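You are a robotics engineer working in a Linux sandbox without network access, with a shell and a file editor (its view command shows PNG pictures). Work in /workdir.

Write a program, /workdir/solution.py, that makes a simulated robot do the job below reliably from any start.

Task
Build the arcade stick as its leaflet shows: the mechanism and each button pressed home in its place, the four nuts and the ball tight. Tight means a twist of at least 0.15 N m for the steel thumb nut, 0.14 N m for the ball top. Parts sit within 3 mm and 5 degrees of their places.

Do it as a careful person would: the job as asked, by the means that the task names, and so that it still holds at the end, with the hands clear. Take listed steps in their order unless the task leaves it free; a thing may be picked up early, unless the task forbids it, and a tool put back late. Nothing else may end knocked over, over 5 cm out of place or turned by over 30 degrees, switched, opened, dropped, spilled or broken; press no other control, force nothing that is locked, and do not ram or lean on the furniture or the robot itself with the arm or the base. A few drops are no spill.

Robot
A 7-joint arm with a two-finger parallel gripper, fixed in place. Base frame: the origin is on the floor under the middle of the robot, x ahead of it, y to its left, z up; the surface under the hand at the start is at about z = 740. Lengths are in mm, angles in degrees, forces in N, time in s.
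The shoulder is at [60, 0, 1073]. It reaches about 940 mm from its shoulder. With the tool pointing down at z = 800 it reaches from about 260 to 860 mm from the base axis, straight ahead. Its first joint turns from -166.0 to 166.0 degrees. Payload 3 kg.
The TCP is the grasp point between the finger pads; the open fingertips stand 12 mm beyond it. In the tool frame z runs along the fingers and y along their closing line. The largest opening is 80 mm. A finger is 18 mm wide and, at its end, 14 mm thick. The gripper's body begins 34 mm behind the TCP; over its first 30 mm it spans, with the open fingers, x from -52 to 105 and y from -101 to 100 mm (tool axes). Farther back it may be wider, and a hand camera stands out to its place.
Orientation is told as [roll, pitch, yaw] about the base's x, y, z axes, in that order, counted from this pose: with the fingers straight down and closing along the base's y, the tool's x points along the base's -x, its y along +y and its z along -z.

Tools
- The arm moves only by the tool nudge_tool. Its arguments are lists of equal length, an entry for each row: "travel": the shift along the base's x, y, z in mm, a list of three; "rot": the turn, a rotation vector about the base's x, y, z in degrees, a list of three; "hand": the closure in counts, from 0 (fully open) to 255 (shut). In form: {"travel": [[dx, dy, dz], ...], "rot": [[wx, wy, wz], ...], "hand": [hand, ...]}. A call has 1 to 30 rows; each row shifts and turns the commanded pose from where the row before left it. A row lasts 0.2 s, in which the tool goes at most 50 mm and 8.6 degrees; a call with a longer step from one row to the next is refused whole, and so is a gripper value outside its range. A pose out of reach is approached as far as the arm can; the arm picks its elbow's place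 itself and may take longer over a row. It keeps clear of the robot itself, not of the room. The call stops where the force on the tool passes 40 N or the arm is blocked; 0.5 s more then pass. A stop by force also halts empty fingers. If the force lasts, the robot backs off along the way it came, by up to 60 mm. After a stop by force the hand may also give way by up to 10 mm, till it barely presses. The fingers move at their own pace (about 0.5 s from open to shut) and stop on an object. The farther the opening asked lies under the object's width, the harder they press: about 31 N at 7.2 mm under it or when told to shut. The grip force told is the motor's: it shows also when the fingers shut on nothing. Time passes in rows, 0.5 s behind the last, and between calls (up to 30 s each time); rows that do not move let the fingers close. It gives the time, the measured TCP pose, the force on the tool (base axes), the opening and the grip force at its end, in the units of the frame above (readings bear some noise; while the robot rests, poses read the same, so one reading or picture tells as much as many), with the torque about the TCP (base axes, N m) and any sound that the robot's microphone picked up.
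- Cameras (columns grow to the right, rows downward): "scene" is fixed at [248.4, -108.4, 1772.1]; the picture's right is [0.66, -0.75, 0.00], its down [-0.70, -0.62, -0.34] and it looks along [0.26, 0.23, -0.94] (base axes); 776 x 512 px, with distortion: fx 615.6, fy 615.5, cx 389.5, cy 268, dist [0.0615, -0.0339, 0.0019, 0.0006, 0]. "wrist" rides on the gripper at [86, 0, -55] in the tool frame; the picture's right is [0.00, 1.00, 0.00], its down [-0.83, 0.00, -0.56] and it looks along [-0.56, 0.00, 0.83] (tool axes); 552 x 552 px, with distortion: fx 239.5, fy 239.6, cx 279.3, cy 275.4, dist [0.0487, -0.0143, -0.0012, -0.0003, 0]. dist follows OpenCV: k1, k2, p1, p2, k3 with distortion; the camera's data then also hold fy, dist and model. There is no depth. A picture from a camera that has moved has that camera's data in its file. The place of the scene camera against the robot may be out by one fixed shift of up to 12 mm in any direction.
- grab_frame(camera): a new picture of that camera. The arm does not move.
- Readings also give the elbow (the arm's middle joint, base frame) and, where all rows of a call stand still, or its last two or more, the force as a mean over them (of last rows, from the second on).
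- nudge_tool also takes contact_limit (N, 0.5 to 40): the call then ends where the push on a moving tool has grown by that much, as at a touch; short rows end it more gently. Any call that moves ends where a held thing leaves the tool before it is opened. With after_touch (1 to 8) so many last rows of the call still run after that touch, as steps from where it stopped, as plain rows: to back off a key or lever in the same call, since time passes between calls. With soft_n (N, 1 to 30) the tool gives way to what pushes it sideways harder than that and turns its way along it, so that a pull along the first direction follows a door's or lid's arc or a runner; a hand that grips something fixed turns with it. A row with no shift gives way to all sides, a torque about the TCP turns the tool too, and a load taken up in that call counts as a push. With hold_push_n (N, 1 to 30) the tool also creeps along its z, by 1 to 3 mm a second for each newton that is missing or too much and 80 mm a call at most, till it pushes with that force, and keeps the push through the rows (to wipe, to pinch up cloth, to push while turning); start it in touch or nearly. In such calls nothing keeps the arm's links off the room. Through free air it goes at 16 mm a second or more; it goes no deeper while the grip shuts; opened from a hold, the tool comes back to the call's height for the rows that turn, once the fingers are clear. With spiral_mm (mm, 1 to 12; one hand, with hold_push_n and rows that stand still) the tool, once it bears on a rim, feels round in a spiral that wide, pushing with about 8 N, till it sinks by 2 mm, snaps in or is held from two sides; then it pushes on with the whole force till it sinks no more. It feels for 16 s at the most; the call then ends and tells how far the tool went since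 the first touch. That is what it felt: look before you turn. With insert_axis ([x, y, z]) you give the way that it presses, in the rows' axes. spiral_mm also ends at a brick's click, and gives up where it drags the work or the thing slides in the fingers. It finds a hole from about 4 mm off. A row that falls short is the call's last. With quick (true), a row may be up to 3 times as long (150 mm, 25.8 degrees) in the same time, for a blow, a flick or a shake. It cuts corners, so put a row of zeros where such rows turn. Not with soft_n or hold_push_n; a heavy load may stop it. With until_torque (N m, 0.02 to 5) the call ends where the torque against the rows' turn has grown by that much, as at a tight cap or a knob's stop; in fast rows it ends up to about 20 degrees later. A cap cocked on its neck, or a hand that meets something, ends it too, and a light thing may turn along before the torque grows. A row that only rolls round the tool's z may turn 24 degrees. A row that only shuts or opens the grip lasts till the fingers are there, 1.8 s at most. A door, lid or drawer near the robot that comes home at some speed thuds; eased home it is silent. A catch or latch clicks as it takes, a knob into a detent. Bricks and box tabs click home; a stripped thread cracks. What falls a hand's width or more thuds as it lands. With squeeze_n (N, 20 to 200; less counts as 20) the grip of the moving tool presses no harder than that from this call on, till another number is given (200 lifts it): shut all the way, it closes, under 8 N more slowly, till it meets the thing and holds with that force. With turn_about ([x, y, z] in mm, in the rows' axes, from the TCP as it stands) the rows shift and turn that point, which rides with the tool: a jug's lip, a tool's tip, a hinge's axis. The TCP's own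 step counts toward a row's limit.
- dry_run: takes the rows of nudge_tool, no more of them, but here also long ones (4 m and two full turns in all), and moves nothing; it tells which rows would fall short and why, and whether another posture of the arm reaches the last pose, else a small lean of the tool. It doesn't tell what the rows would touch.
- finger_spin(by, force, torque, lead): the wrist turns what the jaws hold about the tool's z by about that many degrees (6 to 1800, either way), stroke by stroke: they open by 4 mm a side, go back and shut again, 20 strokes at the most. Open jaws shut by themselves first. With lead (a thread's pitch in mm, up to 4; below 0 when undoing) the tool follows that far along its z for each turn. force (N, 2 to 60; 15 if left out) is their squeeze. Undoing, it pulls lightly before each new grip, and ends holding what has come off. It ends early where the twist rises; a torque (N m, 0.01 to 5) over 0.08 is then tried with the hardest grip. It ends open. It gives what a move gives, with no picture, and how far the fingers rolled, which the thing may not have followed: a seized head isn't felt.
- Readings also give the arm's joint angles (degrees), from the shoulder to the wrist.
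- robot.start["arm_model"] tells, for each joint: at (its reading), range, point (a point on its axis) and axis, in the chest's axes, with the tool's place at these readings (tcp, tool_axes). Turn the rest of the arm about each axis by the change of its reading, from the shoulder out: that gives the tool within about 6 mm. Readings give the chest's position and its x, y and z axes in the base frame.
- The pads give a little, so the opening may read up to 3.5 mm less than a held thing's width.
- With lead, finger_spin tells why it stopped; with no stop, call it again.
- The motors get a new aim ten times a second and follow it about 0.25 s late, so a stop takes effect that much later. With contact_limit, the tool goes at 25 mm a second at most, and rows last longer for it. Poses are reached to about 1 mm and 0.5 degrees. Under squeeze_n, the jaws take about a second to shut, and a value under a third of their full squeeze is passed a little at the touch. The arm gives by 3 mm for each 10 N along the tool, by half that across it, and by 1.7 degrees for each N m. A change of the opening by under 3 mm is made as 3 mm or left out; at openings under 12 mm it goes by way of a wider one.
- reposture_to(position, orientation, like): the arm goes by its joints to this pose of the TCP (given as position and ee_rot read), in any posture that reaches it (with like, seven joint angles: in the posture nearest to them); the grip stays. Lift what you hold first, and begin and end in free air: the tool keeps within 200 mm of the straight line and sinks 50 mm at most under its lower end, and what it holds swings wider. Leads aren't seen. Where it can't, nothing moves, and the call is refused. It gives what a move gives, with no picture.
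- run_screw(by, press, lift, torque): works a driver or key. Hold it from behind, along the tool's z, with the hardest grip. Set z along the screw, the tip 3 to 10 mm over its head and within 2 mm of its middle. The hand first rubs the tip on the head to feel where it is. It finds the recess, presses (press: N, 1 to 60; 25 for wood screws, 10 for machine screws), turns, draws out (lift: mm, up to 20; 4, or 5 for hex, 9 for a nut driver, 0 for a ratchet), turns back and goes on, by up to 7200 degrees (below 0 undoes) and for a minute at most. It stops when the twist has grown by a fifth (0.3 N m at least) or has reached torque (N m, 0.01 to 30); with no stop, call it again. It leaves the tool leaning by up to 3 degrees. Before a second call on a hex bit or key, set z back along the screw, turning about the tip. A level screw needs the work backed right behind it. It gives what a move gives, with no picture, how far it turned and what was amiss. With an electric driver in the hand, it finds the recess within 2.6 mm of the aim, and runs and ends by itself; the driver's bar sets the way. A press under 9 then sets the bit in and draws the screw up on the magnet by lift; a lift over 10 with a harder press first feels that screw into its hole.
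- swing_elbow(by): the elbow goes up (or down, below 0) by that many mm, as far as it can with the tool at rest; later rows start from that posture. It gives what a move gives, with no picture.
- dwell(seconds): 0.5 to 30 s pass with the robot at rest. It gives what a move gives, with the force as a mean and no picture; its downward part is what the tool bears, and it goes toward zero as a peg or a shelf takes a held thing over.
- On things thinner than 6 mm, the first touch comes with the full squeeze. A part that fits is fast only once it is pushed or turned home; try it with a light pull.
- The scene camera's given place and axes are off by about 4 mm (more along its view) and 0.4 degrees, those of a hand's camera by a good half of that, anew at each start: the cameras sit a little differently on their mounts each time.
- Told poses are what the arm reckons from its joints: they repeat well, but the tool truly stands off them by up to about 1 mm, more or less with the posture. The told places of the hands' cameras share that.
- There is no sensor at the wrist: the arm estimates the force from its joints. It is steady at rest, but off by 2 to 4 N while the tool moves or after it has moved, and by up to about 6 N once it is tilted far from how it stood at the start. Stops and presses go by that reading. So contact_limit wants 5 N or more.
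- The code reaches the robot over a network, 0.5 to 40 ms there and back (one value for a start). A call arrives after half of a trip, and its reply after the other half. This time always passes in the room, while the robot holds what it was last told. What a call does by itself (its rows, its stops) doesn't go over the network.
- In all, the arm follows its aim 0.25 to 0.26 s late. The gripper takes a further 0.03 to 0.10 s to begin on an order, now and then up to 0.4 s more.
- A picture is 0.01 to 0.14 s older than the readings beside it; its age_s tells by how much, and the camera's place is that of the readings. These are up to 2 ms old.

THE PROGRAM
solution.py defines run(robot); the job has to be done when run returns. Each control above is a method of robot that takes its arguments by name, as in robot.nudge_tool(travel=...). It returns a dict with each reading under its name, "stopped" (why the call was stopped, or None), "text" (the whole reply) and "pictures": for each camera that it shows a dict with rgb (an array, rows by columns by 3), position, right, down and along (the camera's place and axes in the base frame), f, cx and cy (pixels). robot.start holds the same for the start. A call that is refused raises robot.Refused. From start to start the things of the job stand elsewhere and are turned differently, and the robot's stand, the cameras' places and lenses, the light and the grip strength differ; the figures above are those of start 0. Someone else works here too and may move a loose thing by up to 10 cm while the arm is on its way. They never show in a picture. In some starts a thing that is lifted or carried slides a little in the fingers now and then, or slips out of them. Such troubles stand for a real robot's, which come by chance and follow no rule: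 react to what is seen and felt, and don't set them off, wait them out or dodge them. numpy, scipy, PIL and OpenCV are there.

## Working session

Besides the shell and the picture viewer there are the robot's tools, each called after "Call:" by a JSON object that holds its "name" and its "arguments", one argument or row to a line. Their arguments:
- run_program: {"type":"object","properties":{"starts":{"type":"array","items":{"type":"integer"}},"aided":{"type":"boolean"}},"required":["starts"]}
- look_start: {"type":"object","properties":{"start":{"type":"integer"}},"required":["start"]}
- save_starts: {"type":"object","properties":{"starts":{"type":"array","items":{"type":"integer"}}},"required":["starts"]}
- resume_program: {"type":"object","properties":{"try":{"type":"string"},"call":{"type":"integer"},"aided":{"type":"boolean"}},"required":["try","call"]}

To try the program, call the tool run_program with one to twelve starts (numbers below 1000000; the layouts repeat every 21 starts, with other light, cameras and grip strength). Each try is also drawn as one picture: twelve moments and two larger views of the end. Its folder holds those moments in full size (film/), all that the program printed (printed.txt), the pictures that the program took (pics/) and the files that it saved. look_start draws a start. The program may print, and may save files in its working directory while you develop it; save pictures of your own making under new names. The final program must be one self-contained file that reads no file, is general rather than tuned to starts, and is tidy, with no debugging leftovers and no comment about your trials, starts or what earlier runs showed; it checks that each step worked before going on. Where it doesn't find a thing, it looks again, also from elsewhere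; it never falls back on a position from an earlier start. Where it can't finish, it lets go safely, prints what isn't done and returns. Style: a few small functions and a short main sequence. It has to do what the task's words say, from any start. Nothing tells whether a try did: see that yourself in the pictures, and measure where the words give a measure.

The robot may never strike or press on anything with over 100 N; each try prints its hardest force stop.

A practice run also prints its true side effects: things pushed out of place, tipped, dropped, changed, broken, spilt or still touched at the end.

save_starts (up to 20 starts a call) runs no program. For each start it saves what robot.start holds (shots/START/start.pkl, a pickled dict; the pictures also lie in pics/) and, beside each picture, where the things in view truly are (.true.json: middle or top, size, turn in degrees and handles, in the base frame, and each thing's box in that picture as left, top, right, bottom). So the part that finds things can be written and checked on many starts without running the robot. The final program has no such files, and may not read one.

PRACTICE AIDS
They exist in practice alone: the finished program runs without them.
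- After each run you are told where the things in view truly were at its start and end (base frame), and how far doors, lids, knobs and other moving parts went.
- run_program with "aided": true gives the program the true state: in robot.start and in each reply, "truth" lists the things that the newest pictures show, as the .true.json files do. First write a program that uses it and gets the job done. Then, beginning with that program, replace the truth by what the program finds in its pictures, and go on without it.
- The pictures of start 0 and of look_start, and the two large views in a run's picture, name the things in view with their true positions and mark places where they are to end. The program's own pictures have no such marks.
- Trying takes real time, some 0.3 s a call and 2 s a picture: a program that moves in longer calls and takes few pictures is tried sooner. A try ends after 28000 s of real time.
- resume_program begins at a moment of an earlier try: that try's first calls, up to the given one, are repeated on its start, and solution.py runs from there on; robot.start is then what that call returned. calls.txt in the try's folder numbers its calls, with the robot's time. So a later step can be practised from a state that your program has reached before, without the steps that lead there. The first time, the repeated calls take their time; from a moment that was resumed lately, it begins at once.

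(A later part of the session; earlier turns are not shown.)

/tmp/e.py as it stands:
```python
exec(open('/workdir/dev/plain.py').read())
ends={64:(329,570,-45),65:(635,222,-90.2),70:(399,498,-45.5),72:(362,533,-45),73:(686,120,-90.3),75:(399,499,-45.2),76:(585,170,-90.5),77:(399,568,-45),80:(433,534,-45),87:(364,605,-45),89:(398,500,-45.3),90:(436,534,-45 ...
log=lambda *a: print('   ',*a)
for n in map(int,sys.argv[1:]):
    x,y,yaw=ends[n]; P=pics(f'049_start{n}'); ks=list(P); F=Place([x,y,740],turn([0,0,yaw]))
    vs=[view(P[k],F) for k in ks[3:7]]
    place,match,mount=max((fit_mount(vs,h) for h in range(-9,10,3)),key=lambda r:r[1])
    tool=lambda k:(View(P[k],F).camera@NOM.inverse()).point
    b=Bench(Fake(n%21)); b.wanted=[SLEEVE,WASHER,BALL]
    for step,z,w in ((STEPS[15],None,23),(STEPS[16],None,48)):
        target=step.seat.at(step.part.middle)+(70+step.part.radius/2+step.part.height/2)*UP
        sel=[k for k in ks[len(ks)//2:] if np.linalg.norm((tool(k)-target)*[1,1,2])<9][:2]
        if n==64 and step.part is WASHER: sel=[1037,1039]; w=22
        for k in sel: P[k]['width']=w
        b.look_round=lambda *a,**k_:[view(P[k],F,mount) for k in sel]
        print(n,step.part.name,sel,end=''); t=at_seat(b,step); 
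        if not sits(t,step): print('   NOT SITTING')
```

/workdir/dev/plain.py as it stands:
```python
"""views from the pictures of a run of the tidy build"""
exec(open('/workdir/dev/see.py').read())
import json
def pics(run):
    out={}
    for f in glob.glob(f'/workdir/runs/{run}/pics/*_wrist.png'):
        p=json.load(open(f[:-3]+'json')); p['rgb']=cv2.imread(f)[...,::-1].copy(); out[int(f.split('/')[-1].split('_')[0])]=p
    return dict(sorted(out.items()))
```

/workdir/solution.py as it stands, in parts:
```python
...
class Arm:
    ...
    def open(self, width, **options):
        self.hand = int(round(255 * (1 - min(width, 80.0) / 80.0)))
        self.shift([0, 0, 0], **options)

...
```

```bash
cd /workdir && python3 - <<'E'
s=open('/tmp/e.py').read()
s=s.replace("    for step,z,w in","    after=800\n    for step,z,w in").replace("for k in ks[len(ks)//2:] if np","for k in ks if k>after and np").replace("        if n==64 and","        after=sel[-1]\n        if n==64 and")
open('/tmp/e.py','w').write(s)
E
(python3 /tmp/e.py 64 65 70 72 73 75 > /tmp/e1.txt 2>&1 & python3 /tmp/e.py 76 77 80 87 89 90 > /tmp/e2.txt 2>&1; wait); cat /tmp/e1.txt /tmp/e2.txt; diff dev/solution_049.py solution.py
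```

```text
64 shaft sleeve [1004, 1006]      at seat 0.75 [-1.41  0.19 -0.09] 1.5 0.1
Traceback (most recent call last):
  File "/tmp/e.py", line 14, in <module>
    after=sel[-1]
          ~~~^^^^
IndexError: list index out of range
76 shaft sleeve [931, 933]      at seat 0.83 [-1.22  0.69 -0.03] 1.3 0.0
76 dust washer [961, 963]      at seat 0.81 [-0.2   0.4   0.57] 0.6 0.0
77 shaft sleeve [957, 960]      at seat 0.83 [-0.2   0.2   0.88] 0.5 -0.2
77 dust washer [999, 1001]      at seat 0.79 [-1.3   0.62  0.46] 0.6 0.0
80 shaft sleeve [1154, 1157]      at seat 0.81 [-0.6   0.45 -0.47] 2.0 0.0
80 dust washer [1183, 1185]      at seat 0.79 [0.08 0.85 0.86] 0.4 -0.0
87 shaft sleeve [1058, 1060]      at seat 0.84 [-0.67 -0.17  0.46] 0.6 0.2
87 dust washer [1088, 1090]      at seat 0.8 [-0.87  0.31  0.93] 0.4 0.0
89 shaft sleeve [974, 977]      at seat 0.8 [-0.56 -0.5   0.11] 1.6 0.0
89 dust washer [1013, 1015]      at seat 0.8 [ 0.4  -0.69  0.57] 0.2 -0.0
90 shaft sleeve [950, 953]      at seat 0.83 [-0.23  0.3  -0.15] 0.7 0.0
90 dust washer [981, 983]      at seat 0.78 [-0.06 -0.91  0.64] 0.4 -0.0
461a462,467
> def sleeved_shaft(length, colour):
>     """So much of the sleeve, with the shaft's tip over it."""
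>     return lathe((0, 0, None), (6.5, 0, colour), (6.5, length, colour), (4.5, length, None), (4.5, length + 1, None),
>                  (3, length + 1, "steel"), (3, length + 8, "steel"), (0, length + 8, None))
> 
> 
497,498c503
< SHAFT = lathe((0, 0, None), (6.5, 0, "black"), (6.5, 26, "black"), (4.5, 26, None), (4.5, 27, None), (3, 27, "steel"),
<               (3, 34, "steel"), (0, 34, None))      # with its sleeve, over the washer
---
> SHAFT = sleeved_shaft(26, "black")      # what stands out of the washer
742c747
<         self.mistaken = []      # the things that a close look did not bear out
---
>         self.mistaken = []      # the things that a close look did not bear out, or that no grip fits
1462a1468
>             bench.mistaken.append(thing)
1640c1646,1648
<     shape = part.shape if PANEL in bench.wanted else part.shape.above(TOP - seat.point[2])
---
>     shape = sleeved_shaft(part.height, "jet") if part is SLEEVE else part.shape
>     if PANEL not in bench.wanted:
>         shape = shape.above(TOP - seat.point[2])
1644c1652,1653
<     return Thing(part, place) if match > (0.75 if part is NUT else 0.55) else None     # a bare stud is much like a nut
---
>     least = {NUT: 0.75, SLEEVE: 0.63}.get(part, 0.55)     # the bare stud and shaft are much like these two
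>     return Thing(part, place) if match > least else None
1674a1684,1690
> def lost_over(bench, seat):
>     """Whether the part has left the fingers so near to its seat that it may have fallen in."""
>     if bench.held is None or still_held(bench):
>         return False
>     return np.linalg.norm(((tool_place(bench.arm.pose) @ bench.held.place).point - seat.point)[:2]) < 40
> 
> 
1676a1693
>     lost = lost_over(bench, step.seat)
1678c1695
<     if bench.placed:
---
>     if bench.placed or lost:
```

```bash
cd /workdir && python3 /tmp/e.py 65 70 72 73 75; cp solution.py dev/solution_050.py; cp -r dev/src dev/src_v10
```

```text
65 shaft sleeve [1000, 1002]      at seat 0.76 [ 0.75 -0.12 -0.08] 1.4 -0.0
65 dust washer [1041, 1043]      at seat 0.8 [1.65 0.6  0.26] 0.5 -0.0
70 shaft sleeve [999, 1001]      at seat 0.79 [ 1.42 -1.22 -0.  ] 2.6 -0.0
70 dust washer [1031, 1033]      at seat 0.8 [ 0.01 -0.79  0.71] 0.2 -0.0
72 shaft sleeve [944, 946]      at seat 0.76 [-0.8   0.83  0.68] 1.4 0.0
72 dust washer [975, 977]      at seat 0.73 [0.92 0.49 2.02] 1.0 0.0
73 shaft sleeve [999, 1001]      at seat 0.77 [0.16 0.2  0.07] 1.2 0.1
73 dust washer [1027, 1029]      at seat 0.79 [ 0.58 -0.3   1.11] 0.5 0.0
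75 shaft sleeve [1163, 1165]      at seat 0.8 [-0.41  0.34  0.05] 1.4 0.2
75 dust washer [1194, 1196]      at seat 0.79 [-0.38 -0.97  0.85] 0.2 0.0
```

Call:
{"name": "run_program", "arguments": {
  "starts": [64,84,85,88,92,95,96,99,100,102,103,104]
}}

```text
start 64: the program ran to its end; ended at 2407 s after 1137 calls; force stops 0; side effects: none; picture: runs/050_start64/film.png
truly, at the start (base frame, mm): encoder board middle [-7.0, 707.0, 769.0], turned -45.0 degrees; control panel middle [141.0, 803.0, 777.0], turned -45.0 degrees; shaft sleeve middle [427.0, 361.0, 771.0], turned -174.0 degrees; dust washer middle [438.0, 297.0, 764.0], turned -45.0 degrees; joystick mechanism middle [76.0, 601.0, 775.0], turned 44.0 degrees; ball top middle [385.0, 275.0, 767.0], turned -48.0 degrees; steel thumb nut middle [197.0, 536.0, 756.0], turned 90.0 degrees; steel thumb nut middle [206.0, 486.0, 756.0], turned -45.0 degrees; steel thumb nut middle [266.0, 471.0, 756.0], turned 24.0 degrees; steel thumb nut middle [286.0, 407.0, 756.0], turned -45.0 degrees; arcade button middle [552.0, 334.0, 770.0], turned -45.0 degrees; arcade button middle [631.0, 458.0, 768.0], turned -102.0 degrees; arcade button middle [644.0, 336.0, 770.0], turned -45.0 degrees; arcade button middle [507.0, 380.0, 770.0], turned -45.0 degrees; arcade button middle [554.0, 426.0, 770.0], turned -45.0 degrees; arcade button middle [257.0, 360.0, 768.0], turned 53.0 degrees
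truly, at the end (base frame, mm): control panel middle [330.0, 571.0, 805.0], turned -45.0 degrees; shaft sleeve middle [277.0, 617.0, 815.0], turned -160.0 degrees; dust washer middle [278.0, 617.0, 808.0], turned 31.0 degrees; ball top middle [277.0, 617.0, 853.0], turned 11.0 degrees; steel thumb nut middle [360.0, 438.0, 812.0], turned -118.0 degrees; steel thumb nut middle [298.0, 702.0, 812.0], turned 136.0 degrees; steel thumb nut middle [197.0, 603.0, 812.0], turned -120.0 degrees; steel thumb nut middle [461.0, 538.0, 812.0], turned 120.0 degrees; arcade button middle [341.0, 573.0, 799.0], turned -13.0 degrees; arcade button middle [373.0, 552.0, 799.0], turned -72.0 degrees; arcade button middle [397.0, 522.0, 799.0], turned 0.0 degrees; arcade button middle [313.0, 545.0, 799.0], turned -15.0 degrees; arcade button middle [345.0, 524.0, 799.0], turned -30.0 degrees; arcade button middle [369.0, 494.0, 799.0], turned 55.0 degrees; start button middle [371.0, 611.0, 799.0], turned -118.0 degrees; start button middle [398.0, 584.0, 799.0], turned 15.0 degrees
Trouble with the white button: a move was stopped: stopped in row 9: the held thing left the tool; the commanded pose is now the measured one.
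Trouble with the dust washer: the dust washer did not go into its seat.
The arcade stick is built.

start 84: the program ran to its end; ended at 2083 s after 978 calls; force stops 0; side effects: none; picture: runs/050_start84/film.png
truly, at the start (base frame, mm): encoder board middle [445.0, 505.0, 769.0], turned -90.0 degrees; control panel middle [617.0, 468.0, 777.0], turned -90.0 degrees; shaft sleeve middle [378.0, 1.0, 760.0], turned 4.0 degrees; dust washer middle [470.0, -100.0, 764.0], turned -90.0 degrees; joystick mechanism middle [452.0, 335.0, 775.0], turned -67.0 degrees; ball top middle [471.0, -247.0, 767.0], turned -75.0 degrees; steel thumb nut middle [461.0, 246.0, 756.0], turned -177.0 degrees; steel thumb nut middle [463.0, 186.0, 756.0], turned 15.0 degrees; steel thumb nut middle [467.0, 115.0, 756.0], turned -125.0 degrees; steel thumb nut middle [450.0, 62.0, 756.0], turned -146.0 degrees; arcade button middle [517.0, -187.0, 768.0], turned -49.0 degrees; arcade button middle [693.0, -57.0, 768.0], turned 8.0 degrees; arcade button middle [643.0, -218.0, 770.0], turned -90.0 degrees; arcade button middle [577.0, -90.0, 770.0], turned -90.0 degrees; arcade button middle [643.0, -90.0, 770.0], turned -90.0 degrees; arcade button middle [394.0, -201.0, 768.0], turned -140.0 degrees
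truly, at the end (base frame, mm): control panel middle [584.0, 170.0, 805.0], turned -90.0 degrees; shaft sleeve middle [580.0, 241.0, 815.0], turned 15.0 degrees; dust washer middle [580.0, 241.0, 808.0], turned 0.0 degrees; ball top middle [580.0, 241.0, 853.0], turned -15.0 degrees; steel thumb nut middle [656.0, 287.0, 812.0], turned 19.0 degrees; steel thumb nut middle [514.0, 287.0, 812.0], turned -136.0 degrees; steel thumb nut middle [513.0, 55.0, 812.0], turned 39.0 degrees; steel thumb nut middle [655.0, 55.0, 812.0], turned 18.0 degrees; arcade button middle [594.0, 164.0, 799.0], turned -4.0 degrees; arcade button middle [557.0, 89.0, 799.0], turned 12.0 degrees; arcade button middle [597.0, 88.0, 799.0], turned -76.0 degrees; arcade button middle [554.0, 165.0, 799.0], turned -60.0 degrees; arcade button middle [562.0, 126.0, 799.0], turned -75.0 degrees; arcade button middle [602.0, 126.0, 799.0], turned -96.0 degrees; start button middle [642.0, 170.0, 799.0], turned -45.0 degrees; start button middle [642.0, 132.0, 799.0], turned -60.0 degrees
The arcade stick is built.

start 85: the program ran to its end; ended at 2457 s after 1148 calls; force stops 0; side effects: none; picture: runs/050_start85/film.png
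truly, at the start (base frame, mm): encoder board middle [-7.0, 707.0, 769.0], turned -45.0 degrees; control panel middle [141.0, 803.0, 777.0], turned -45.0 degrees; shaft sleeve middle [427.0, 361.0, 771.0], turned -174.0 degrees; dust washer middle [438.0, 297.0, 764.0], turned -45.0 degrees; joystick mechanism middle [76.0, 601.0, 775.0], turned 44.0 degrees; ball top middle [385.0, 275.0, 767.0], turned -48.0 degrees; steel thumb nut middle [197.0, 536.0, 756.0], turned 90.0 degrees; steel thumb nut middle [206.0, 486.0, 756.0], turned -45.0 degrees; steel thumb nut middle [266.0, 471.0, 756.0], turned 24.0 degrees; steel thumb nut middle [286.0, 407.0, 756.0], turned -45.0 degrees; arcade button middle [552.0, 334.0, 770.0], turned -45.0 degrees; arcade button middle [631.0, 458.0, 768.0], turned -102.0 degrees; arcade button middle [644.0, 336.0, 770.0], turned -45.0 degrees; arcade button middle [507.0, 380.0, 770.0], turned -45.0 degrees; arcade button middle [554.0, 426.0, 770.0], turned -45.0 degrees; arcade button middle [257.0, 360.0, 768.0], turned 53.0 degrees
truly, at the end (base frame, mm): control panel middle [329.0, 569.0, 805.0], turned -45.0 degrees; shaft sleeve middle [276.0, 616.0, 815.0], turned -169.0 degrees; dust washer middle [276.0, 616.0, 808.0], turned -1.0 degrees; ball top middle [277.0, 616.0, 853.0], turned 3.0 degrees; steel thumb nut middle [360.0, 436.0, 812.0], turned -128.0 degrees; steel thumb nut middle [297.0, 701.0, 812.0], turned 129.0 degrees; steel thumb nut middle [196.0, 601.0, 812.0], turned -133.0 degrees; steel thumb nut middle [460.0, 536.0, 812.0], turned 115.0 degrees; arcade button middle [340.0, 572.0, 799.0], turned -14.0 degrees; arcade button middle [373.0, 550.0, 799.0], turned -71.0 degrees; arcade button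 middle [397.0, 521.0, 799.0], turned -30.0 degrees; arcade button middle [312.0, 544.0, 799.0], turned -15.0 degrees; arcade button middle [344.0, 522.0, 799.0], turned -35.0 degrees; arcade button middle [368.0, 492.0, 799.0], turned 67.0 degrees; start button middle [370.0, 610.0, 799.0], turned 2.0 degrees; start button middle [397.0, 583.0, 799.0], turned 14.0 degrees
Trouble with the ball top: the mechanism came out of its clips.
The arcade stick is built.

start 88: the program ran to its end; ended at 2508 s after 1207 calls; force stops 0; side effects: none; picture: runs/050_start88/film.png
truly, at the start (base frame, mm): encoder board middle [134.0, 707.0, 769.0], turned -45.0 degrees; control panel middle [282.0, 803.0, 777.0], turned -45.0 degrees; shaft sleeve middle [651.0, 156.0, 771.0], turned 19.0 degrees; dust washer middle [580.0, 297.0, 764.0], turned -45.0 degrees; joystick mechanism middle [166.0, 592.0, 775.0], turned -136.0 degrees; ball top middle [677.0, 245.0, 767.0], turned 26.0 degrees; steel thumb nut middle [325.0, 556.0, 756.0], turned -165.0 degrees; steel thumb nut middle [348.0, 486.0, 756.0], turned -45.0 degrees; steel thumb nut middle [380.0, 461.0, 756.0], turned 51.0 degrees; steel thumb nut middle [436.0, 423.0, 756.0], turned -123.0 degrees; arcade button middle [694.0, 334.0, 770.0], turned -45.0 degrees; arcade button middle [781.0, 442.0, 768.0], turned -148.0 degrees; arcade button middle [786.0, 336.0, 770.0], turned -45.0 degrees; arcade button middle [648.0, 380.0, 770.0], turned -45.0 degrees; arcade button middle [695.0, 426.0, 770.0], turned -45.0 degrees; arcade button middle [779.0, 165.0, 757.0], turned -146.0 degrees
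truly, at the end (base frame, mm): control panel middle [469.0, 569.0, 805.0], turned -45.0 degrees; shaft sleeve middle [416.0, 615.0, 815.0], turned 64.0 degrees; dust washer middle [416.0, 614.0, 808.0], turned 15.0 degrees; ball top middle [417.0, 615.0, 853.0], turned 70.0 degrees; steel thumb nut middle [337.0, 600.0, 812.0], turned 15.0 degrees; steel thumb nut middle [437.0, 701.0, 812.0], turned 121.0 degrees; steel thumb nut middle [501.0, 436.0, 812.0], turned -144.0 degrees; steel thumb nut middle [601.0, 536.0, 812.0], turned 42.0 degrees; arcade button middle [480.0, 571.0, 799.0], turned -31.0 degrees; arcade button middle [509.0, 492.0, 799.0], turned -24.0 degrees; arcade button middle [537.0, 521.0, 799.0], turned -30.0 degrees; arcade button middle [452.0, 543.0, 799.0], turned -30.0 degrees; arcade button middle [485.0, 522.0, 799.0], turned -30.0 degrees; arcade button middle [513.0, 550.0, 799.0], turned -107.0 degrees; start button middle [510.0, 610.0, 799.0], turned 0.0 degrees; start button middle [537.0, 583.0, 799.0], turned -180.0 degrees
Trouble with the white button: the white button has slid in the fingers.
The arcade stick is built.

start 92: the program ran to its end; ended at 2262 s after 1021 calls; force stops 0; side effects: none; picture: runs/050_start92/film.png
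truly, at the start (base frame, mm): encoder board middle [-7.0, 707.0, 769.0], turned -45.0 degrees; control panel middle [141.0, 803.0, 777.0], turned -45.0 degrees; shaft sleeve middle [350.0, 316.0, 771.0], turned -70.0 degrees; dust washer middle [438.0, 297.0, 764.0], turned -45.0 degrees; joystick mechanism middle [50.0, 581.0, 775.0], turned 172.0 degrees; ball top middle [460.0, 195.0, 767.0], turned 21.0 degrees; steel thumb nut middle [167.0, 526.0, 756.0], turned -45.0 degrees; steel thumb nut middle [206.0, 486.0, 756.0], turned -45.0 degrees; steel thumb nut middle [246.0, 447.0, 756.0], turned -45.0 degrees; steel thumb nut middle [322.0, 416.0, 756.0], turned -171.0 degrees; arcade button middle [523.0, 288.0, 768.0], turned -89.0 degrees; arcade button middle [668.0, 425.0, 768.0], turned 119.0 degrees; arcade button middle [644.0, 336.0, 770.0], turned -45.0 degrees; arcade button middle [486.0, 342.0, 768.0], turned -170.0 degrees; arcade button middle [554.0, 426.0, 770.0], turned -45.0 degrees; arcade button middle [401.0, 248.0, 768.0], turned -107.0 degrees
truly, at the end (base frame, mm): control panel middle [330.0, 571.0, 805.0], turned -45.0 degrees; shaft sleeve middle [277.0, 617.0, 815.0], turned -56.0 degrees; dust washer middle [276.0, 618.0, 808.0], turned 15.0 degrees; ball top middle [277.0, 617.0, 853.0], turned 52.0 degrees; steel thumb nut middle [298.0, 703.0, 812.0], turned 136.0 degrees; steel thumb nut middle [361.0, 438.0, 812.0], turned 121.0 degrees; steel thumb nut middle [461.0, 538.0, 812.0], turned 117.0 degrees; steel thumb nut middle [197.0, 603.0, 812.0], turned 22.0 degrees; arcade button middle [341.0, 574.0, 799.0], turned -89.0 degrees; arcade button middle [374.0, 553.0, 799.0], turned 150.0 degrees; arcade button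 middle [397.0, 523.0, 799.0], turned -15.0 degrees; arcade button middle [313.0, 546.0, 799.0], turned -141.0 degrees; arcade button middle [345.0, 524.0, 799.0], turned -34.0 degrees; arcade button middle [369.0, 495.0, 799.0], turned -77.0 degrees; start button middle [371.0, 612.0, 799.0], turned 0.0 degrees; start button middle [398.0, 585.0, 799.0], turned -132.0 degrees
The arcade stick is built.

start 95: the program ran to its end; ended at 2483 s after 1114 calls; force stops 0; side effects: none; picture: runs/050_start95/film.png
truly, at the start (base frame, mm): encoder board middle [64.0, 707.0, 769.0], turned -45.0 degrees; control panel middle [211.0, 803.0, 777.0], turned -45.0 degrees; shaft sleeve middle [770.0, 363.0, 771.0], turned 60.0 degrees; dust washer middle [509.0, 297.0, 764.0], turned -45.0 degrees; joystick mechanism middle [150.0, 625.0, 775.0], turned 150.0 degrees; ball top middle [431.0, 274.0, 767.0], turned -96.0 degrees; steel thumb nut middle [238.0, 526.0, 756.0], turned -45.0 degrees; steel thumb nut middle [292.0, 470.0, 756.0], turned -4.0 degrees; steel thumb nut middle [327.0, 447.0, 756.0], turned 145.0 degrees; steel thumb nut middle [358.0, 427.0, 756.0], turned 33.0 degrees; arcade button middle [623.0, 334.0, 770.0], turned -45.0 degrees; arcade button middle [765.0, 496.0, 757.0], turned -121.0 degrees; arcade button middle [715.0, 336.0, 770.0], turned -45.0 degrees; arcade button middle [578.0, 380.0, 770.0], turned -45.0 degrees; arcade button middle [557.0, 324.0, 768.0], turned -53.0 degrees; arcade button middle [447.0, 372.0, 768.0], turned 69.0 degrees
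truly, at the end (base frame, mm): control panel middle [398.0, 568.0, 805.0], turned -45.0 degrees; shaft sleeve middle [346.0, 615.0, 815.0], turned 89.0 degrees; dust washer middle [346.0, 616.0, 808.0], turned 15.0 degrees; ball top middle [346.0, 616.0, 853.0], turned -66.0 degrees; steel thumb nut middle [530.0, 537.0, 812.0], turned 116.0 degrees; steel thumb nut middle [367.0, 702.0, 812.0], turned 162.0 degrees; steel thumb nut middle [266.0, 601.0, 812.0], turned 178.0 degrees; steel thumb nut middle [430.0, 437.0, 812.0], turned -164.0 degrees; arcade button middle [410.0, 571.0, 799.0], turned -14.0 degrees; arcade button middle [442.0, 550.0, 799.0], turned -38.0 degrees; arcade button middle [466.0, 520.0, 799.0], turned -20.0 degrees; arcade button middle [381.0, 543.0, 799.0], turned -15.0 degrees; arcade button middle [414.0, 522.0, 799.0], turned -22.0 degrees; arcade button middle [438.0, 492.0, 799.0], turned 70.0 degrees; start button middle [439.0, 609.0, 799.0], turned 0.0 degrees; start button middle [466.0, 582.0, 799.0], turned 0.0 degrees
Trouble with the joystick mechanism: a move was stopped: stopped in row 4: the held thing left the tool; the commanded pose is now the measured one.
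Trouble with the thumb nut: the thumb nut did not come up.
The arcade stick is built.

start 96: the program ran to its end; ended at 2344 s after 1119 calls; force stops 0; side effects: none; picture: runs/050_start96/film.png
truly, at the start (base frame, mm): encoder board middle [64.0, 636.0, 769.0], turned -45.0 degrees; control panel middle [211.0, 732.0, 777.0], turned -45.0 degrees; shaft sleeve middle [206.0, 419.0, 771.0], turned 168.0 degrees; dust washer middle [509.0, 226.0, 764.0], turned -45.0 degrees; joystick mechanism middle [156.0, 475.0, 775.0], turned -60.0 degrees; ball top middle [528.0, 96.0, 767.0], turned 9.0 degrees; steel thumb nut middle [238.0, 455.0, 756.0], turned -45.0 degrees; steel thumb nut middle [308.0, 426.0, 756.0], turned 35.0 degrees; steel thumb nut middle [317.0, 376.0, 756.0], turned -45.0 degrees; steel thumb nut middle [398.0, 334.0, 756.0], turned 93.0 degrees; arcade button middle [623.0, 264.0, 770.0], turned -45.0 degrees; arcade button middle [639.0, 405.0, 768.0], turned 141.0 degrees; arcade button middle [715.0, 265.0, 770.0], turned -45.0 degrees; arcade button middle [578.0, 309.0, 770.0], turned -45.0 degrees; arcade button middle [548.0, 261.0, 768.0], turned -27.0 degrees; arcade button middle [783.0, 304.0, 768.0], turned -100.0 degrees
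truly, at the end (base frame, mm): control panel middle [400.0, 499.0, 805.0], turned -45.0 degrees; shaft sleeve middle [348.0, 546.0, 815.0], turned 169.0 degrees; dust washer middle [349.0, 545.0, 808.0], turned 30.0 degrees; ball top middle [348.0, 546.0, 853.0], turned 54.0 degrees; steel thumb nut middle [369.0, 631.0, 812.0], turned 134.0 degrees; steel thumb nut middle [268.0, 531.0, 812.0], turned -135.0 degrees; steel thumb nut middle [532.0, 466.0, 812.0], turned 138.0 degrees; steel thumb nut middle [431.0, 366.0, 812.0], turned -88.0 degrees; arcade button middle [411.0, 502.0, 799.0], turned -30.0 degrees; arcade button middle [439.0, 423.0, 799.0], turned 141.0 degrees; arcade button middle [467.0, 451.0, 799.0], turned -30.0 degrees; arcade button middle [383.0, 473.0, 799.0], turned -30.0 degrees; arcade button middle [415.0, 452.0, 799.0], turned -13.0 degrees; arcade button middle [443.0, 481.0, 799.0], turned -71.0 degrees; start button middle [441.0, 540.0, 799.0], turned 0.0 degrees; start button middle [467.0, 513.0, 799.0], turned -44.0 degrees
Trouble with the thumb nut: the fingers did not get round the part.
The arcade stick is built.

start 99: the program ran to its end; ended at 2212 s after 1019 calls; force stops 0; side effects: none; picture: runs/050_start99/film.png
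truly, at the start (base frame, mm): encoder board middle [445.0, 555.0, 769.0], turned -90.0 degrees; control panel middle [617.0, 518.0, 777.0], turned -90.0 degrees; shaft sleeve middle [561.0, 54.0, 771.0], turned -29.0 degrees; dust washer middle [470.0, -50.0, 764.0], turned -90.0 degrees; joystick mechanism middle [447.0, 406.0, 775.0], turned -88.0 degrees; ball top middle [503.0, -216.0, 767.0], turned -16.0 degrees; steel thumb nut middle [475.0, 322.0, 756.0], turned -161.0 degrees; steel thumb nut middle [440.0, 248.0, 756.0], turned -90.0 degrees; steel thumb nut middle [440.0, 192.0, 756.0], turned -90.0 degrees; steel thumb nut middle [440.0, 136.0, 756.0], turned -90.0 degrees; arcade button middle [577.0, -104.0, 770.0], turned -90.0 degrees; arcade button middle [715.0, 224.0, 768.0], turned -39.0 degrees; arcade button middle [643.0, -168.0, 770.0], turned -90.0 degrees; arcade button middle [577.0, -40.0, 770.0], turned -90.0 degrees; arcade button middle [643.0, -40.0, 770.0], turned -90.0 degrees; arcade button middle [476.0, -138.0, 768.0], turned 41.0 degrees
truly, at the end (base frame, mm): control panel middle [584.0, 220.0, 805.0], turned -90.0 degrees; shaft sleeve middle [580.0, 290.0, 815.0], turned -45.0 degrees; dust washer middle [580.0, 290.0, 808.0], turned 0.0 degrees; ball top middle [580.0, 290.0, 853.0], turned 43.0 degrees; steel thumb nut middle [513.0, 336.0, 812.0], turned 31.0 degrees; steel thumb nut middle [655.0, 336.0, 812.0], turned 106.0 degrees; steel thumb nut middle [513.0, 104.0, 812.0], turned 88.0 degrees; steel thumb nut middle [655.0, 104.0, 812.0], turned 89.0 degrees; arcade button middle [594.0, 214.0, 799.0], turned -60.0 degrees; arcade button middle [558.0, 138.0, 799.0], turned 20.0 degrees; arcade button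 middle [598.0, 138.0, 799.0], turned -54.0 degrees; arcade button middle [554.0, 214.0, 799.0], turned -76.0 degrees; arcade button middle [562.0, 176.0, 799.0], turned -75.0 degrees; arcade button middle [602.0, 176.0, 799.0], turned 72.0 degrees; start button middle [642.0, 182.0, 799.0], turned -125.0 degrees; start button middle [642.0, 220.0, 799.0], turned -30.0 degrees
The arcade stick is built.

start 100: the program ran to its end; ended at 3770 s after 1830 calls; force stops 1, the hardest at 40 N; side effects: none; picture: runs/050_start100/film.png
truly, at the start (base frame, mm): encoder board middle [28.0, 601.0, 769.0], turned -45.0 degrees; control panel middle [176.0, 696.0, 777.0], turned -45.0 degrees; shaft sleeve middle [754.0, 201.0, 746.0], turned 45.0 degrees; dust washer middle [474.0, 191.0, 764.0], turned -45.0 degrees; joystick mechanism middle [121.0, 434.0, 764.0], turned 34.0 degrees; ball top middle [413.0, 269.0, 767.0], turned -72.0 degrees; steel thumb nut middle [203.0, 433.0, 756.0], turned 95.0 degrees; steel thumb nut middle [242.0, 380.0, 756.0], turned -45.0 degrees; steel thumb nut middle [281.0, 341.0, 756.0], turned -45.0 degrees; steel thumb nut middle [321.0, 301.0, 756.0], turned -45.0 degrees; arcade button middle [588.0, 228.0, 770.0], turned -45.0 degrees; arcade button middle [633.0, 378.0, 768.0], turned -100.0 degrees; arcade button middle [680.0, 230.0, 770.0], turned -45.0 degrees; arcade button middle [542.0, 274.0, 770.0], turned -45.0 degrees; arcade button middle [589.0, 320.0, 770.0], turned -45.0 degrees; arcade button middle [460.0, 103.0, 768.0], turned -168.0 degrees
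truly, at the end (base frame, mm): control panel middle [360.0, 465.0, 805.0], turned -44.0 degrees; shaft sleeve middle [308.0, 511.0, 815.0], turned -152.0 degrees; dust washer middle [308.0, 511.0, 808.0], turned 60.0 degrees; joystick mechanism middle [308.0, 511.0, 801.0], turned 135.0 degrees; ball top middle [212.0, 402.0, 767.0], turned 98.0 degrees; steel thumb nut middle [328.0, 597.0, 812.0], turned -89.0 degrees; steel thumb nut middle [229.0, 496.0, 812.0], turned 158.0 degrees; arcade button middle [372.0, 468.0, 799.0], turned -14.0 degrees; arcade button middle [401.0, 389.0, 799.0], turned -83.0 degrees; arcade button middle [344.0, 439.0, 799.0], turned -44.0 degrees; start button middle [401.0, 506.0, 799.0], turned 0.0 degrees; start button middle [428.0, 480.0, 799.0], turned -4.0 degrees; arcade stick kit board middle [343.0, 443.0, 757.0], turned -45.0 degrees; plywood housing middle [361.0, 465.0, 782.0], turned -45.0 degrees; arcade stick leaflet middle [564.0, 638.0, 873.0], turned -45.0 degrees
Trouble with the thumb nut: the thumb nut has slid in the fingers.
Trouble with the ball top: the mechanism came out of its clips.
Trouble with the ball top: the mechanism came out of its clips.
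Trouble with the ball top: the mechanism came out of its clips.
Trouble with the ball top: the mechanism came out of its clips.
Trouble with the ball top: the mechanism came out of its clips.
Trouble with the ball top: the mechanism came out of its clips.
Trouble with the ball top: the mechanism came out of its clips.
Stopped: the ball top could not be built in. Not done: ball top.

start 102: the program ran to its end; ended at 2211 s after 1019 calls; force stops 0; side effects: none; picture: runs/050_start102/film.png
truly, at the start (base frame, mm): encoder board middle [28.0, 742.0, 769.0], turned -45.0 degrees; control panel middle [176.0, 838.0, 777.0], turned -45.0 degrees; shaft sleeve middle [308.0, 392.0, 771.0], turned 79.0 degrees; dust washer middle [474.0, 332.0, 764.0], turned -45.0 degrees; joystick mechanism middle [136.0, 651.0, 775.0], turned 34.0 degrees; ball top middle [540.0, 194.0, 767.0], turned 31.0 degrees; steel thumb nut middle [202.0, 561.0, 756.0], turned -45.0 degrees; steel thumb nut middle [242.0, 522.0, 756.0], turned -45.0 degrees; steel thumb nut middle [281.0, 482.0, 756.0], turned -45.0 degrees; steel thumb nut middle [348.0, 444.0, 756.0], turned -47.0 degrees; arcade button middle [551.0, 313.0, 768.0], turned 4.0 degrees; arcade button middle [561.0, 578.0, 768.0], turned -142.0 degrees; arcade button middle [680.0, 371.0, 770.0], turned -45.0 degrees; arcade button middle [542.0, 415.0, 770.0], turned -45.0 degrees; arcade button middle [589.0, 462.0, 770.0], turned -45.0 degrees; arcade button middle [437.0, 413.0, 768.0], turned 178.0 degrees
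truly, at the end (base frame, mm): control panel middle [362.0, 605.0, 805.0], turned -45.0 degrees; shaft sleeve middle [310.0, 652.0, 815.0], turned 101.0 degrees; dust washer middle [310.0, 652.0, 808.0], turned 47.0 degrees; ball top middle [310.0, 652.0, 853.0], turned 76.0 degrees; steel thumb nut middle [331.0, 737.0, 812.0], turned 127.0 degrees; steel thumb nut middle [394.0, 473.0, 812.0], turned 112.0 degrees; steel thumb nut middle [495.0, 573.0, 812.0], turned 107.0 degrees; steel thumb nut middle [230.0, 637.0, 812.0], turned 156.0 degrees; arcade button middle [374.0, 608.0, 799.0], turned 34.0 degrees; arcade button middle [406.0, 587.0, 799.0], turned -81.0 degrees; arcade button middle [430.0, 557.0, 799.0], turned -15.0 degrees; arcade button middle [345.0, 580.0, 799.0], turned -15.0 degrees; arcade button middle [378.0, 558.0, 799.0], turned -32.0 degrees; arcade button middle [402.0, 529.0, 799.0], turned -167.0 degrees; start button middle [403.0, 646.0, 799.0], turned 1.0 degrees; start button middle [430.0, 619.0, 799.0], turned -60.0 degrees
Trouble with the thumb nut: the thumb nut is no longer there.
The arcade stick is built.

start 103: the program ran to its end; ended at 2265 s after 1052 calls; force stops 0; side effects: none; picture: runs/050_start103/film.png
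truly, at the start (base frame, mm): encoder board middle [445.0, 505.0, 769.0], turned -90.0 degrees; control panel middle [617.0, 468.0, 777.0], turned -90.0 degrees; shaft sleeve middle [699.0, -211.0, 771.0], turned -103.0 degrees; dust washer middle [470.0, -100.0, 764.0], turned -90.0 degrees; joystick mechanism middle [446.0, 341.0, 775.0], turned -172.0 degrees; ball top middle [562.0, -323.0, 757.0], turned 82.0 degrees; steel thumb nut middle [440.0, 254.0, 756.0], turned -90.0 degrees; steel thumb nut middle [440.0, 198.0, 756.0], turned -90.0 degrees; steel thumb nut middle [440.0, 142.0, 756.0], turned -90.0 degrees; steel thumb nut middle [440.0, 86.0, 756.0], turned -90.0 degrees; arcade button middle [577.0, -154.0, 770.0], turned -90.0 degrees; arcade button middle [713.0, 82.0, 768.0], turned 112.0 degrees; arcade button middle [643.0, -218.0, 770.0], turned -90.0 degrees; arcade button middle [577.0, -90.0, 770.0], turned -90.0 degrees; arcade button middle [526.0, -86.0, 768.0], turned -6.0 degrees; arcade button middle [419.0, 16.0, 768.0], turned 157.0 degrees
truly, at the end (base frame, mm): control panel middle [586.0, 171.0, 805.0], turned -90.0 degrees; shaft sleeve middle [581.0, 240.0, 815.0], turned -71.0 degrees; dust washer middle [581.0, 241.0, 808.0], turned -45.0 degrees; ball top middle [581.0, 240.0, 853.0], turned -45.0 degrees; steel thumb nut middle [656.0, 286.0, 812.0], turned 108.0 degrees; steel thumb nut middle [514.0, 287.0, 812.0], turned 119.0 degrees; steel thumb nut middle [514.0, 55.0, 812.0], turned 76.0 degrees; steel thumb nut middle [656.0, 54.0, 812.0], turned 68.0 degrees; arcade button middle [596.0, 165.0, 799.0], turned -60.0 degrees; arcade button middle [560.0, 89.0, 799.0], turned 171.0 degrees; arcade button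 middle [600.0, 89.0, 799.0], turned -60.0 degrees; arcade button middle [556.0, 165.0, 799.0], turned -60.0 degrees; arcade button middle [564.0, 127.0, 799.0], turned 10.0 degrees; arcade button middle [604.0, 127.0, 799.0], turned 172.0 degrees; start button middle [644.0, 133.0, 799.0], turned -30.0 degrees; start button middle [644.0, 171.0, 799.0], turned -45.0 degrees
The arcade stick is built.

start 104: the program ran to its end; ended at 2461 s after 1152 calls; force stops 0; side effects: none; picture: runs/050_start104/film.png
truly, at the start (base frame, mm): encoder board middle [28.0, 742.0, 769.0], turned -45.0 degrees; control panel middle [176.0, 838.0, 777.0], turned -45.0 degrees; shaft sleeve middle [735.0, 408.0, 771.0], turned 65.0 degrees; dust washer middle [474.0, 332.0, 764.0], turned -45.0 degrees; joystick mechanism middle [220.0, 472.0, 764.0], turned 49.0 degrees; ball top middle [404.0, 344.0, 767.0], turned 23.0 degrees; steel thumb nut middle [202.0, 561.0, 756.0], turned -45.0 degrees; steel thumb nut middle [242.0, 522.0, 756.0], turned -45.0 degrees; steel thumb nut middle [216.0, 598.0, 756.0], turned 124.0 degrees; steel thumb nut middle [321.0, 443.0, 756.0], turned -45.0 degrees; arcade button middle [602.0, 286.0, 768.0], turned 122.0 degrees; arcade button middle [678.0, 450.0, 768.0], turned 177.0 degrees; arcade button middle [680.0, 371.0, 770.0], turned -45.0 degrees; arcade button middle [502.0, 384.0, 766.0], turned -55.0 degrees; arcade button middle [589.0, 462.0, 770.0], turned -45.0 degrees; arcade button middle [547.0, 243.0, 768.0], turned 87.0 degrees
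truly, at the end (base frame, mm): control panel middle [363.0, 605.0, 805.0], turned -45.0 degrees; shaft sleeve middle [310.0, 651.0, 815.0], turned 94.0 degrees; dust washer middle [311.0, 651.0, 808.0], turned 15.0 degrees; ball top middle [311.0, 651.0, 853.0], turned 33.0 degrees; steel thumb nut middle [231.0, 636.0, 812.0], turned 155.0 degrees; steel thumb nut middle [332.0, 737.0, 812.0], turned 134.0 degrees; steel thumb nut middle [395.0, 472.0, 812.0], turned -104.0 degrees; steel thumb nut middle [496.0, 573.0, 812.0], turned 117.0 degrees; arcade button middle [375.0, 608.0, 799.0], turned 77.0 degrees; arcade button middle [403.0, 529.0, 799.0], turned -168.0 degrees; arcade button middle [431.0, 557.0, 799.0], turned 45.0 degrees; arcade button middle [346.0, 580.0, 799.0], turned 71.0 degrees; arcade button middle [379.0, 559.0, 799.0], turned -30.0 degrees; arcade button middle [407.0, 587.0, 799.0], turned 117.0 degrees; start button middle [404.0, 646.0, 799.0], turned 0.0 degrees; start button middle [431.0, 620.0, 799.0], turned -30.0 degrees
Trouble with the blue button: a move was stopped: stopped in row 9: the held thing left the tool; the commanded pose is now the measured one.
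The arcade stick is built.
```

View /workdir/runs/050_start100/film.png

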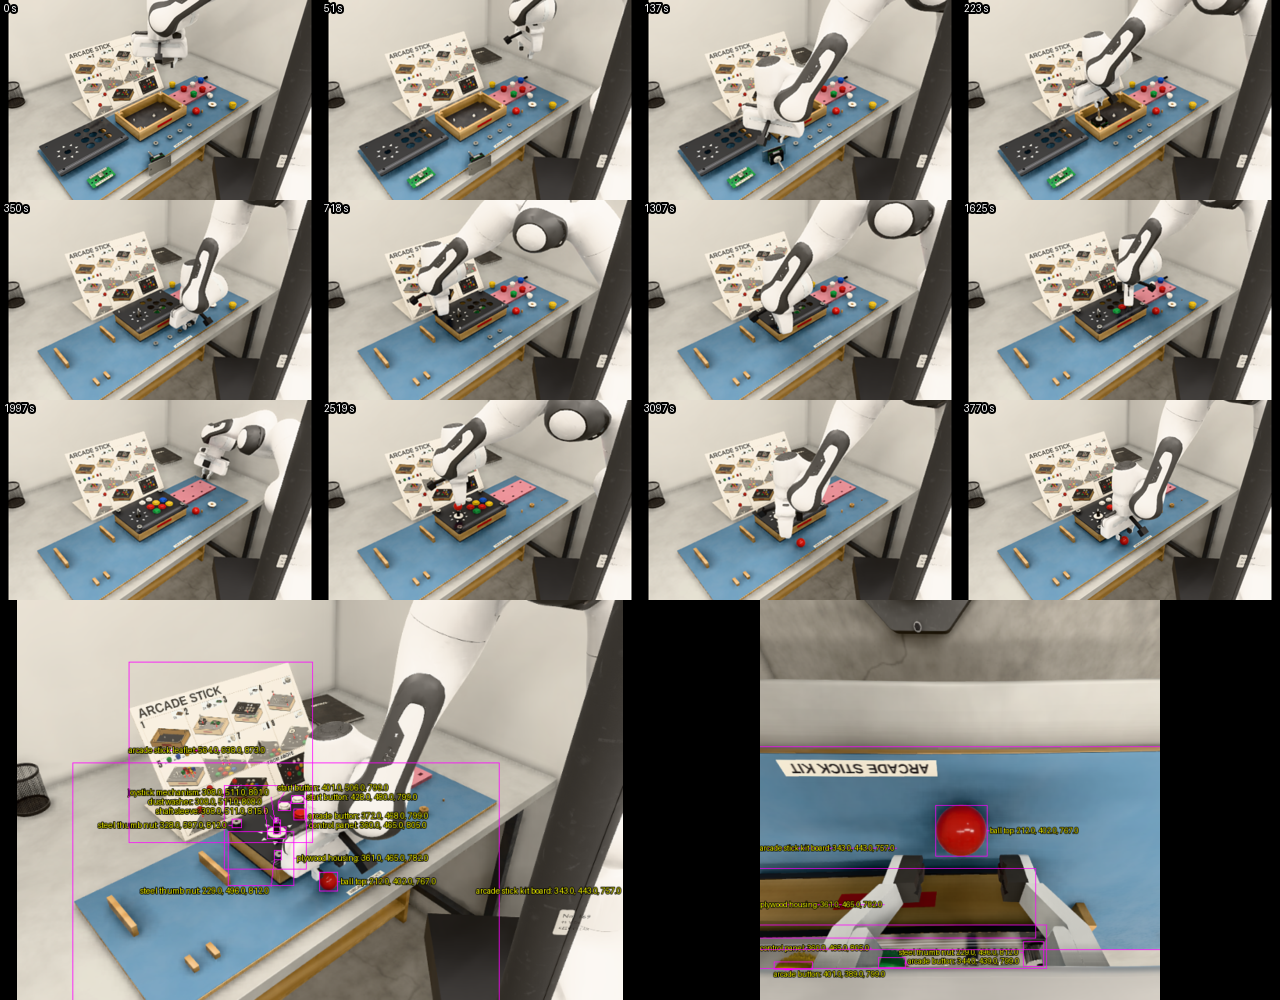

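```bash
cd /workdir; for n in 100 85; do echo == $n; awk '$2>2000' runs/050_start$n/calls.txt | awk '{printf "%s:%d:%s ", $1,$2,substr($4,1,2)}' | cut -c1-4500; echo; done
```

```text
== 100
927:2001:nu 928:2006:re 929:2009:nu 930:2009:gr 931:2013:nu 932:2014:nu 933:2015:nu 934:2019:nu 935:2019:gr 936:2024:re 937:2024:gr 938:2026:nu 939:2028:nu 940:2028:nu 941:2028:gr 942:2031:nu 943:2031:nu 944:2032:nu 945:2034:nu 946:2038:nu 947:2039:nu 948:2040:re 949:2041:nu 950:2041:gr 951:2041:nu 952:2042:nu 953:2049:nu 954:2051:nu 955:2053:nu 956:2054:nu 957:2055:nu 958:2058:re 959:2059:gr 960:2064:re 961:2064:gr 962:2067:nu 963:2073:re 964:2075:nu 965:2075:gr 966:2076:nu 967:2081:re 968:2081:gr 969:2082:nu 970:2083:nu 971:2085:re 972:2086:nu 973:2086:gr 974:2088:nu 975:2088:nu 976:2090:nu 977:2091:nu 978:2095:nu 979:2097:re 980:2098:nu 981:2098:gr 982:2099:nu 983:2100:nu 984:2100:nu 985:2101:nu 986:2105:nu 987:2108:nu 988:2109:nu 989:2110:nu 990:2111:nu 991:2112:nu 992:2115:re 993:2115:gr 994:2120:re 995:2120:gr 996:2122:nu 997:2123:nu 998:2123:gr 999:2128:re 1000:2128:gr 1001:2131:nu 1002:2132:nu 1003:2132:gr 1004:2137:re 1005:2137:gr 1006:2138:nu 1007:2139:nu 1008:2139:gr 1009:2140:nu 1010:2143:re 1011:2144:nu 1012:2144:gr 1013:2145:nu 1014:2148:re 1015:2149:nu 1016:2149:gr 1017:2150:nu 1018:2153:re 1019:2154:nu 1020:2154:gr 1021:2155:nu 1022:2156:nu 1023:2163:re 1024:2164:nu 1025:2164:gr 1026:2167:nu 1027:2168:nu 1028:2169:nu 1029:2173:nu 1030:2176:re 1031:2176:gr 1032:2177:nu 1033:2179:nu 1034:2180:nu 1035:2181:nu 1036:2183:nu 1037:2184:nu 1038:2185:nu 1039:2188:nu 1040:2207:fi 1041:2208:nu 1042:2209:nu 1043:2272:fi 1044:2273:nu 1045:2274:nu 1046:2275:nu 1047:2275:nu 1048:2276:nu 1049:2302:fi 1050:2303:nu 1051:2304:nu 1052:2305:nu 1053:2306:nu 1054:2306:nu 1055:2307:nu 1056:2308:nu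 1057:2309:nu 1058:2314:nu 1059:2315:nu 1060:2316:nu 1061:2317:nu 1062:2318:nu 1063:2321:nu 1064:2321:nu 1065:2322:nu 1066:2323:nu 1067:2324:nu 1068:2324:nu 1069:2325:nu 1070:2327:nu 1071:2329:nu 1072:2331:nu 1073:2337:nu 1074:2339:nu 1075:2340:nu 1076:2343:nu 1077:2344:nu 1078:2350:nu 1079:2352:nu 1080:2353:nu 1081:2356:nu 1082:2357:nu 1083:2364:nu 1084:2365:nu 1085:2367:nu 1086:2370:nu 1087:2371:nu 1088:2377:nu 1089:2379:nu 1090:2380:nu 1091:2383:nu 1092:2384:nu 1093:2391:nu 1094:2392:nu 1095:2394:nu 1096:2397:nu 1097:2399:nu 1098:2401:nu 1099:2403:nu 1100:2408:re 1101:2410:nu 1102:2410:gr 1103:2413:nu 1104:2414:nu 1105:2416:nu 1106:2417:nu 1107:2419:nu 1108:2420:nu 1109:2422:re 1110:2423:nu 1111:2425:nu 1112:2427:nu 1113:2429:nu 1114:2430:nu 1115:2432:re 1116:2432:gr 1117:2437:re 1118:2437:gr 1119:2440:nu 1120:2441:nu 1121:2441:gr 1122:2446:re 1123:2446:gr 1124:2447:nu 1125:2448:nu 1126:2451:re 1127:2452:nu 1128:2452:gr 1129:2453:nu 1130:2456:re 1131:2456:gr 1132:2457:nu 1133:2460:re 1134:2461:nu 1135:2461:gr 1136:2462:nu 1137:2465:re 1138:2466:nu 1139:2466:gr 1140:2467:nu 1141:2469:nu 1142:2470:nu 1143:2470:gr 1144:2473:nu 1145:2474:nu 1146:2476:nu 1147:2479:nu 1148:2481:re 1149:2481:gr 1150:2482:nu 1151:2482:nu 1152:2483:nu 1153:2484:nu 1154:2485:nu 1155:2485:nu 1156:2487:nu 1157:2488:nu 1158:2490:nu 1159:2491:nu 1160:2492:nu 1161:2493:nu 1162:2495:nu 1163:2496:nu 1164:2497:nu 1165:2516:fi 1166:2517:nu 1167:2518:nu 1168:2519:nu 1169:2522:nu 1170:2523:nu 1171:2523:nu 1172:2524:nu 1173:2525:nu 1174:2527:nu 1175:2528:nu 1176:2531:nu 1177:2532:nu 1178:2539:nu 1179:2541:nu 1180:2541:nu 1181:2544:nu 1182:2545:nu 1183:2552:nu 1184:2553:nu 1185:2554:nu 1186:2557:nu 1187:2558:nu 1188:2565:nu 1189:2566:nu 1190:2567:nu 1191:2570:nu 1192:2571:nu 1193:2578:nu 1194:2579:nu 1195:2581:nu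 1196:2584:nu 1197:2585:nu 1198:2591:nu 1199:2593:nu 1200:2594:nu 1201:2597:nu 1202:2599:nu 1203:2601:nu 1204:2603:nu 1205:2608:re 1206:2610:nu 1207:2610:gr 1208:2613:nu 1209:2614:nu 1210:2616:nu 1211:2620:nu 1212:2622:re 1213:2622:gr 1214:2627:re 1215:2627:gr 1216:2629:nu 1217:2629:gr 1218:2634:re 1219:2634:gr 1220:2637:nu 1221:2638:re 1222:2639:gr 1223:2644:re 1224:2644:gr 1225:2645:nu 1226:2648:nu 1227:2649:re 1228:2650:nu 1229:2652:nu 1230:2655:nu 1231:2656:nu 1232:2657:nu 1233:2659:re 1234:2659:gr 1235:2665:re 1236:2665:gr 1237:2667:nu 1238:2668:nu 1239:2668:gr 1240:2673:re 1241:2673:gr 1242:2674:nu 1243:2675:nu 1244:2678:re 1245:2679:nu 1246:2679:gr 1247:2680:nu 1248:2683:re 1249:2683:gr 1250:2684:nu 1251:2687:re 1252:2688:nu 1253:2688:gr 1254:2689:nu 1255:2692:re 1256:2693:nu 1257:2693:gr 1258:2694:nu 1259:2697:nu 1260:2697:nu 1261:2698:nu 1262:2698:gr 1263:2701:nu 1264:2702:nu 1265:2702:nu 1266:2703:nu 1267:2704:nu 1268:2705:nu 1269:2707:nu 1270:2709:nu 1271:2712:re 1272:2712:gr 1273:2712:nu 1274:2713:nu 1275:2714:nu 1276:2715:nu 1277:2716:nu 1278:2717:

== 85
960:2001:nu 961:2003:nu 962:2004:nu 963:2004:gr 964:2009:re 965:2009:gr 966:2012:nu 967:2014:re 968:2014:nu 969:2014:gr 970:2019:re 971:2019:gr 972:2021:nu 973:2022:nu 974:2022:nu 975:2022:gr 976:2023:nu 977:2026:re 978:2027:nu 979:2027:gr 980:2028:nu 981:2031:re 982:2032:nu 983:2032:gr 984:2033:nu 985:2036:re 986:2037:nu 987:2037:gr 988:2038:nu 989:2039:nu 990:2043:re 991:2044:nu 992:2045:nu 993:2045:gr 994:2047:nu 995:2048:nu 996:2050:nu 997:2051:nu 998:2054:nu 999:2055:nu 1000:2056:re 1001:2057:nu 1002:2057:gr 1003:2058:nu 1004:2058:nu 1005:2059:nu 1006:2060:nu 1007:2060:nu 1008:2061:nu 1009:2062:nu 1010:2063:nu 1011:2064:nu 1012:2065:nu 1013:2067:nu 1014:2068:nu 1015:2069:nu 1016:2071:nu 1017:2072:nu 1018:2137:fi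 1019:2138:nu 1020:2138:nu 1021:2139:nu 1022:2142:nu 1023:2143:nu 1024:2145:nu 1025:2146:nu 1026:2149:nu 1027:2149:nu 1028:2156:nu 1029:2158:nu 1030:2159:nu 1031:2162:nu 1032:2164:nu 1033:2170:nu 1034:2172:nu 1035:2174:nu 1036:2176:nu 1037:2177:nu 1038:2184:nu 1039:2185:nu 1040:2186:nu 1041:2189:nu 1042:2190:nu 1043:2196:nu 1044:2198:nu 1045:2199:nu 1046:2202:nu 1047:2203:nu 1048:2210:nu 1049:2211:nu 1050:2212:nu 1051:2215:nu 1052:2217:nu 1053:2219:nu 1054:2221:nu 1055:2226:re 1056:2228:nu 1057:2228:gr 1058:2229:nu 1059:2229:gr 1060:2233:nu 1061:2234:nu 1062:2236:nu 1063:2237:nu 1064:2239:nu 1065:2242:re 1066:2244:nu 1067:2246:nu 1068:2247:nu 1069:2248:nu 1070:2251:re 1071:2251:gr 1072:2256:re 1073:2256:gr 1074:2258:nu 1075:2258:nu 1076:2258:gr 1077:2263:re 1078:2263:gr 1079:2265:nu 1080:2266:nu 1081:2268:re 1082:2269:nu 1083:2269:gr 1084:2270:nu 1085:2273:re 1086:2273:gr 1087:2274:nu 1088:2277:re 1089:2277:nu 1090:2277:gr 1091:2278:nu 1092:2281:re 1093:2282:nu 1094:2282:gr 1095:2284:nu 1096:2285:nu 1097:2288:re 1098:2289:nu 1099:2289:gr 1100:2292:nu 1101:2293:nu 1102:2294:nu 1103:2297:nu 1104:2299:re 1105:2299:gr 1106:2300:nu 1107:2301:nu 1108:2302:nu 1109:2302:nu 1110:2304:nu 1111:2305:nu 1112:2306:nu 1113:2307:nu 1114:2308:nu 1115:2311:nu 1116:2311:nu 1117:2312:nu 1118:2313:nu 1119:2314:nu 1120:2314:nu 1121:2315:nu 1122:2316:nu 1123:2380:fi 1124:2381:nu 1125:2382:nu 1126:2383:nu 1127:2384:nu 1128:2384:nu 1129:2430:fi 1130:2431:nu 1131:2432:nu 1132:2432:nu 1133:2433:nu 1134:2434:nu 1135:2435:nu 1136:2436:nu 1137:2436:nu 1138:2442:nu 1139:2442:nu 1140:2443:nu 1141:2445:nu 1142:2446:nu 1143:2449:re 1144:2449:gr 1145:2454:re 1146:2454:gr 1147:2455:nu 1148:2456:nu 
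```

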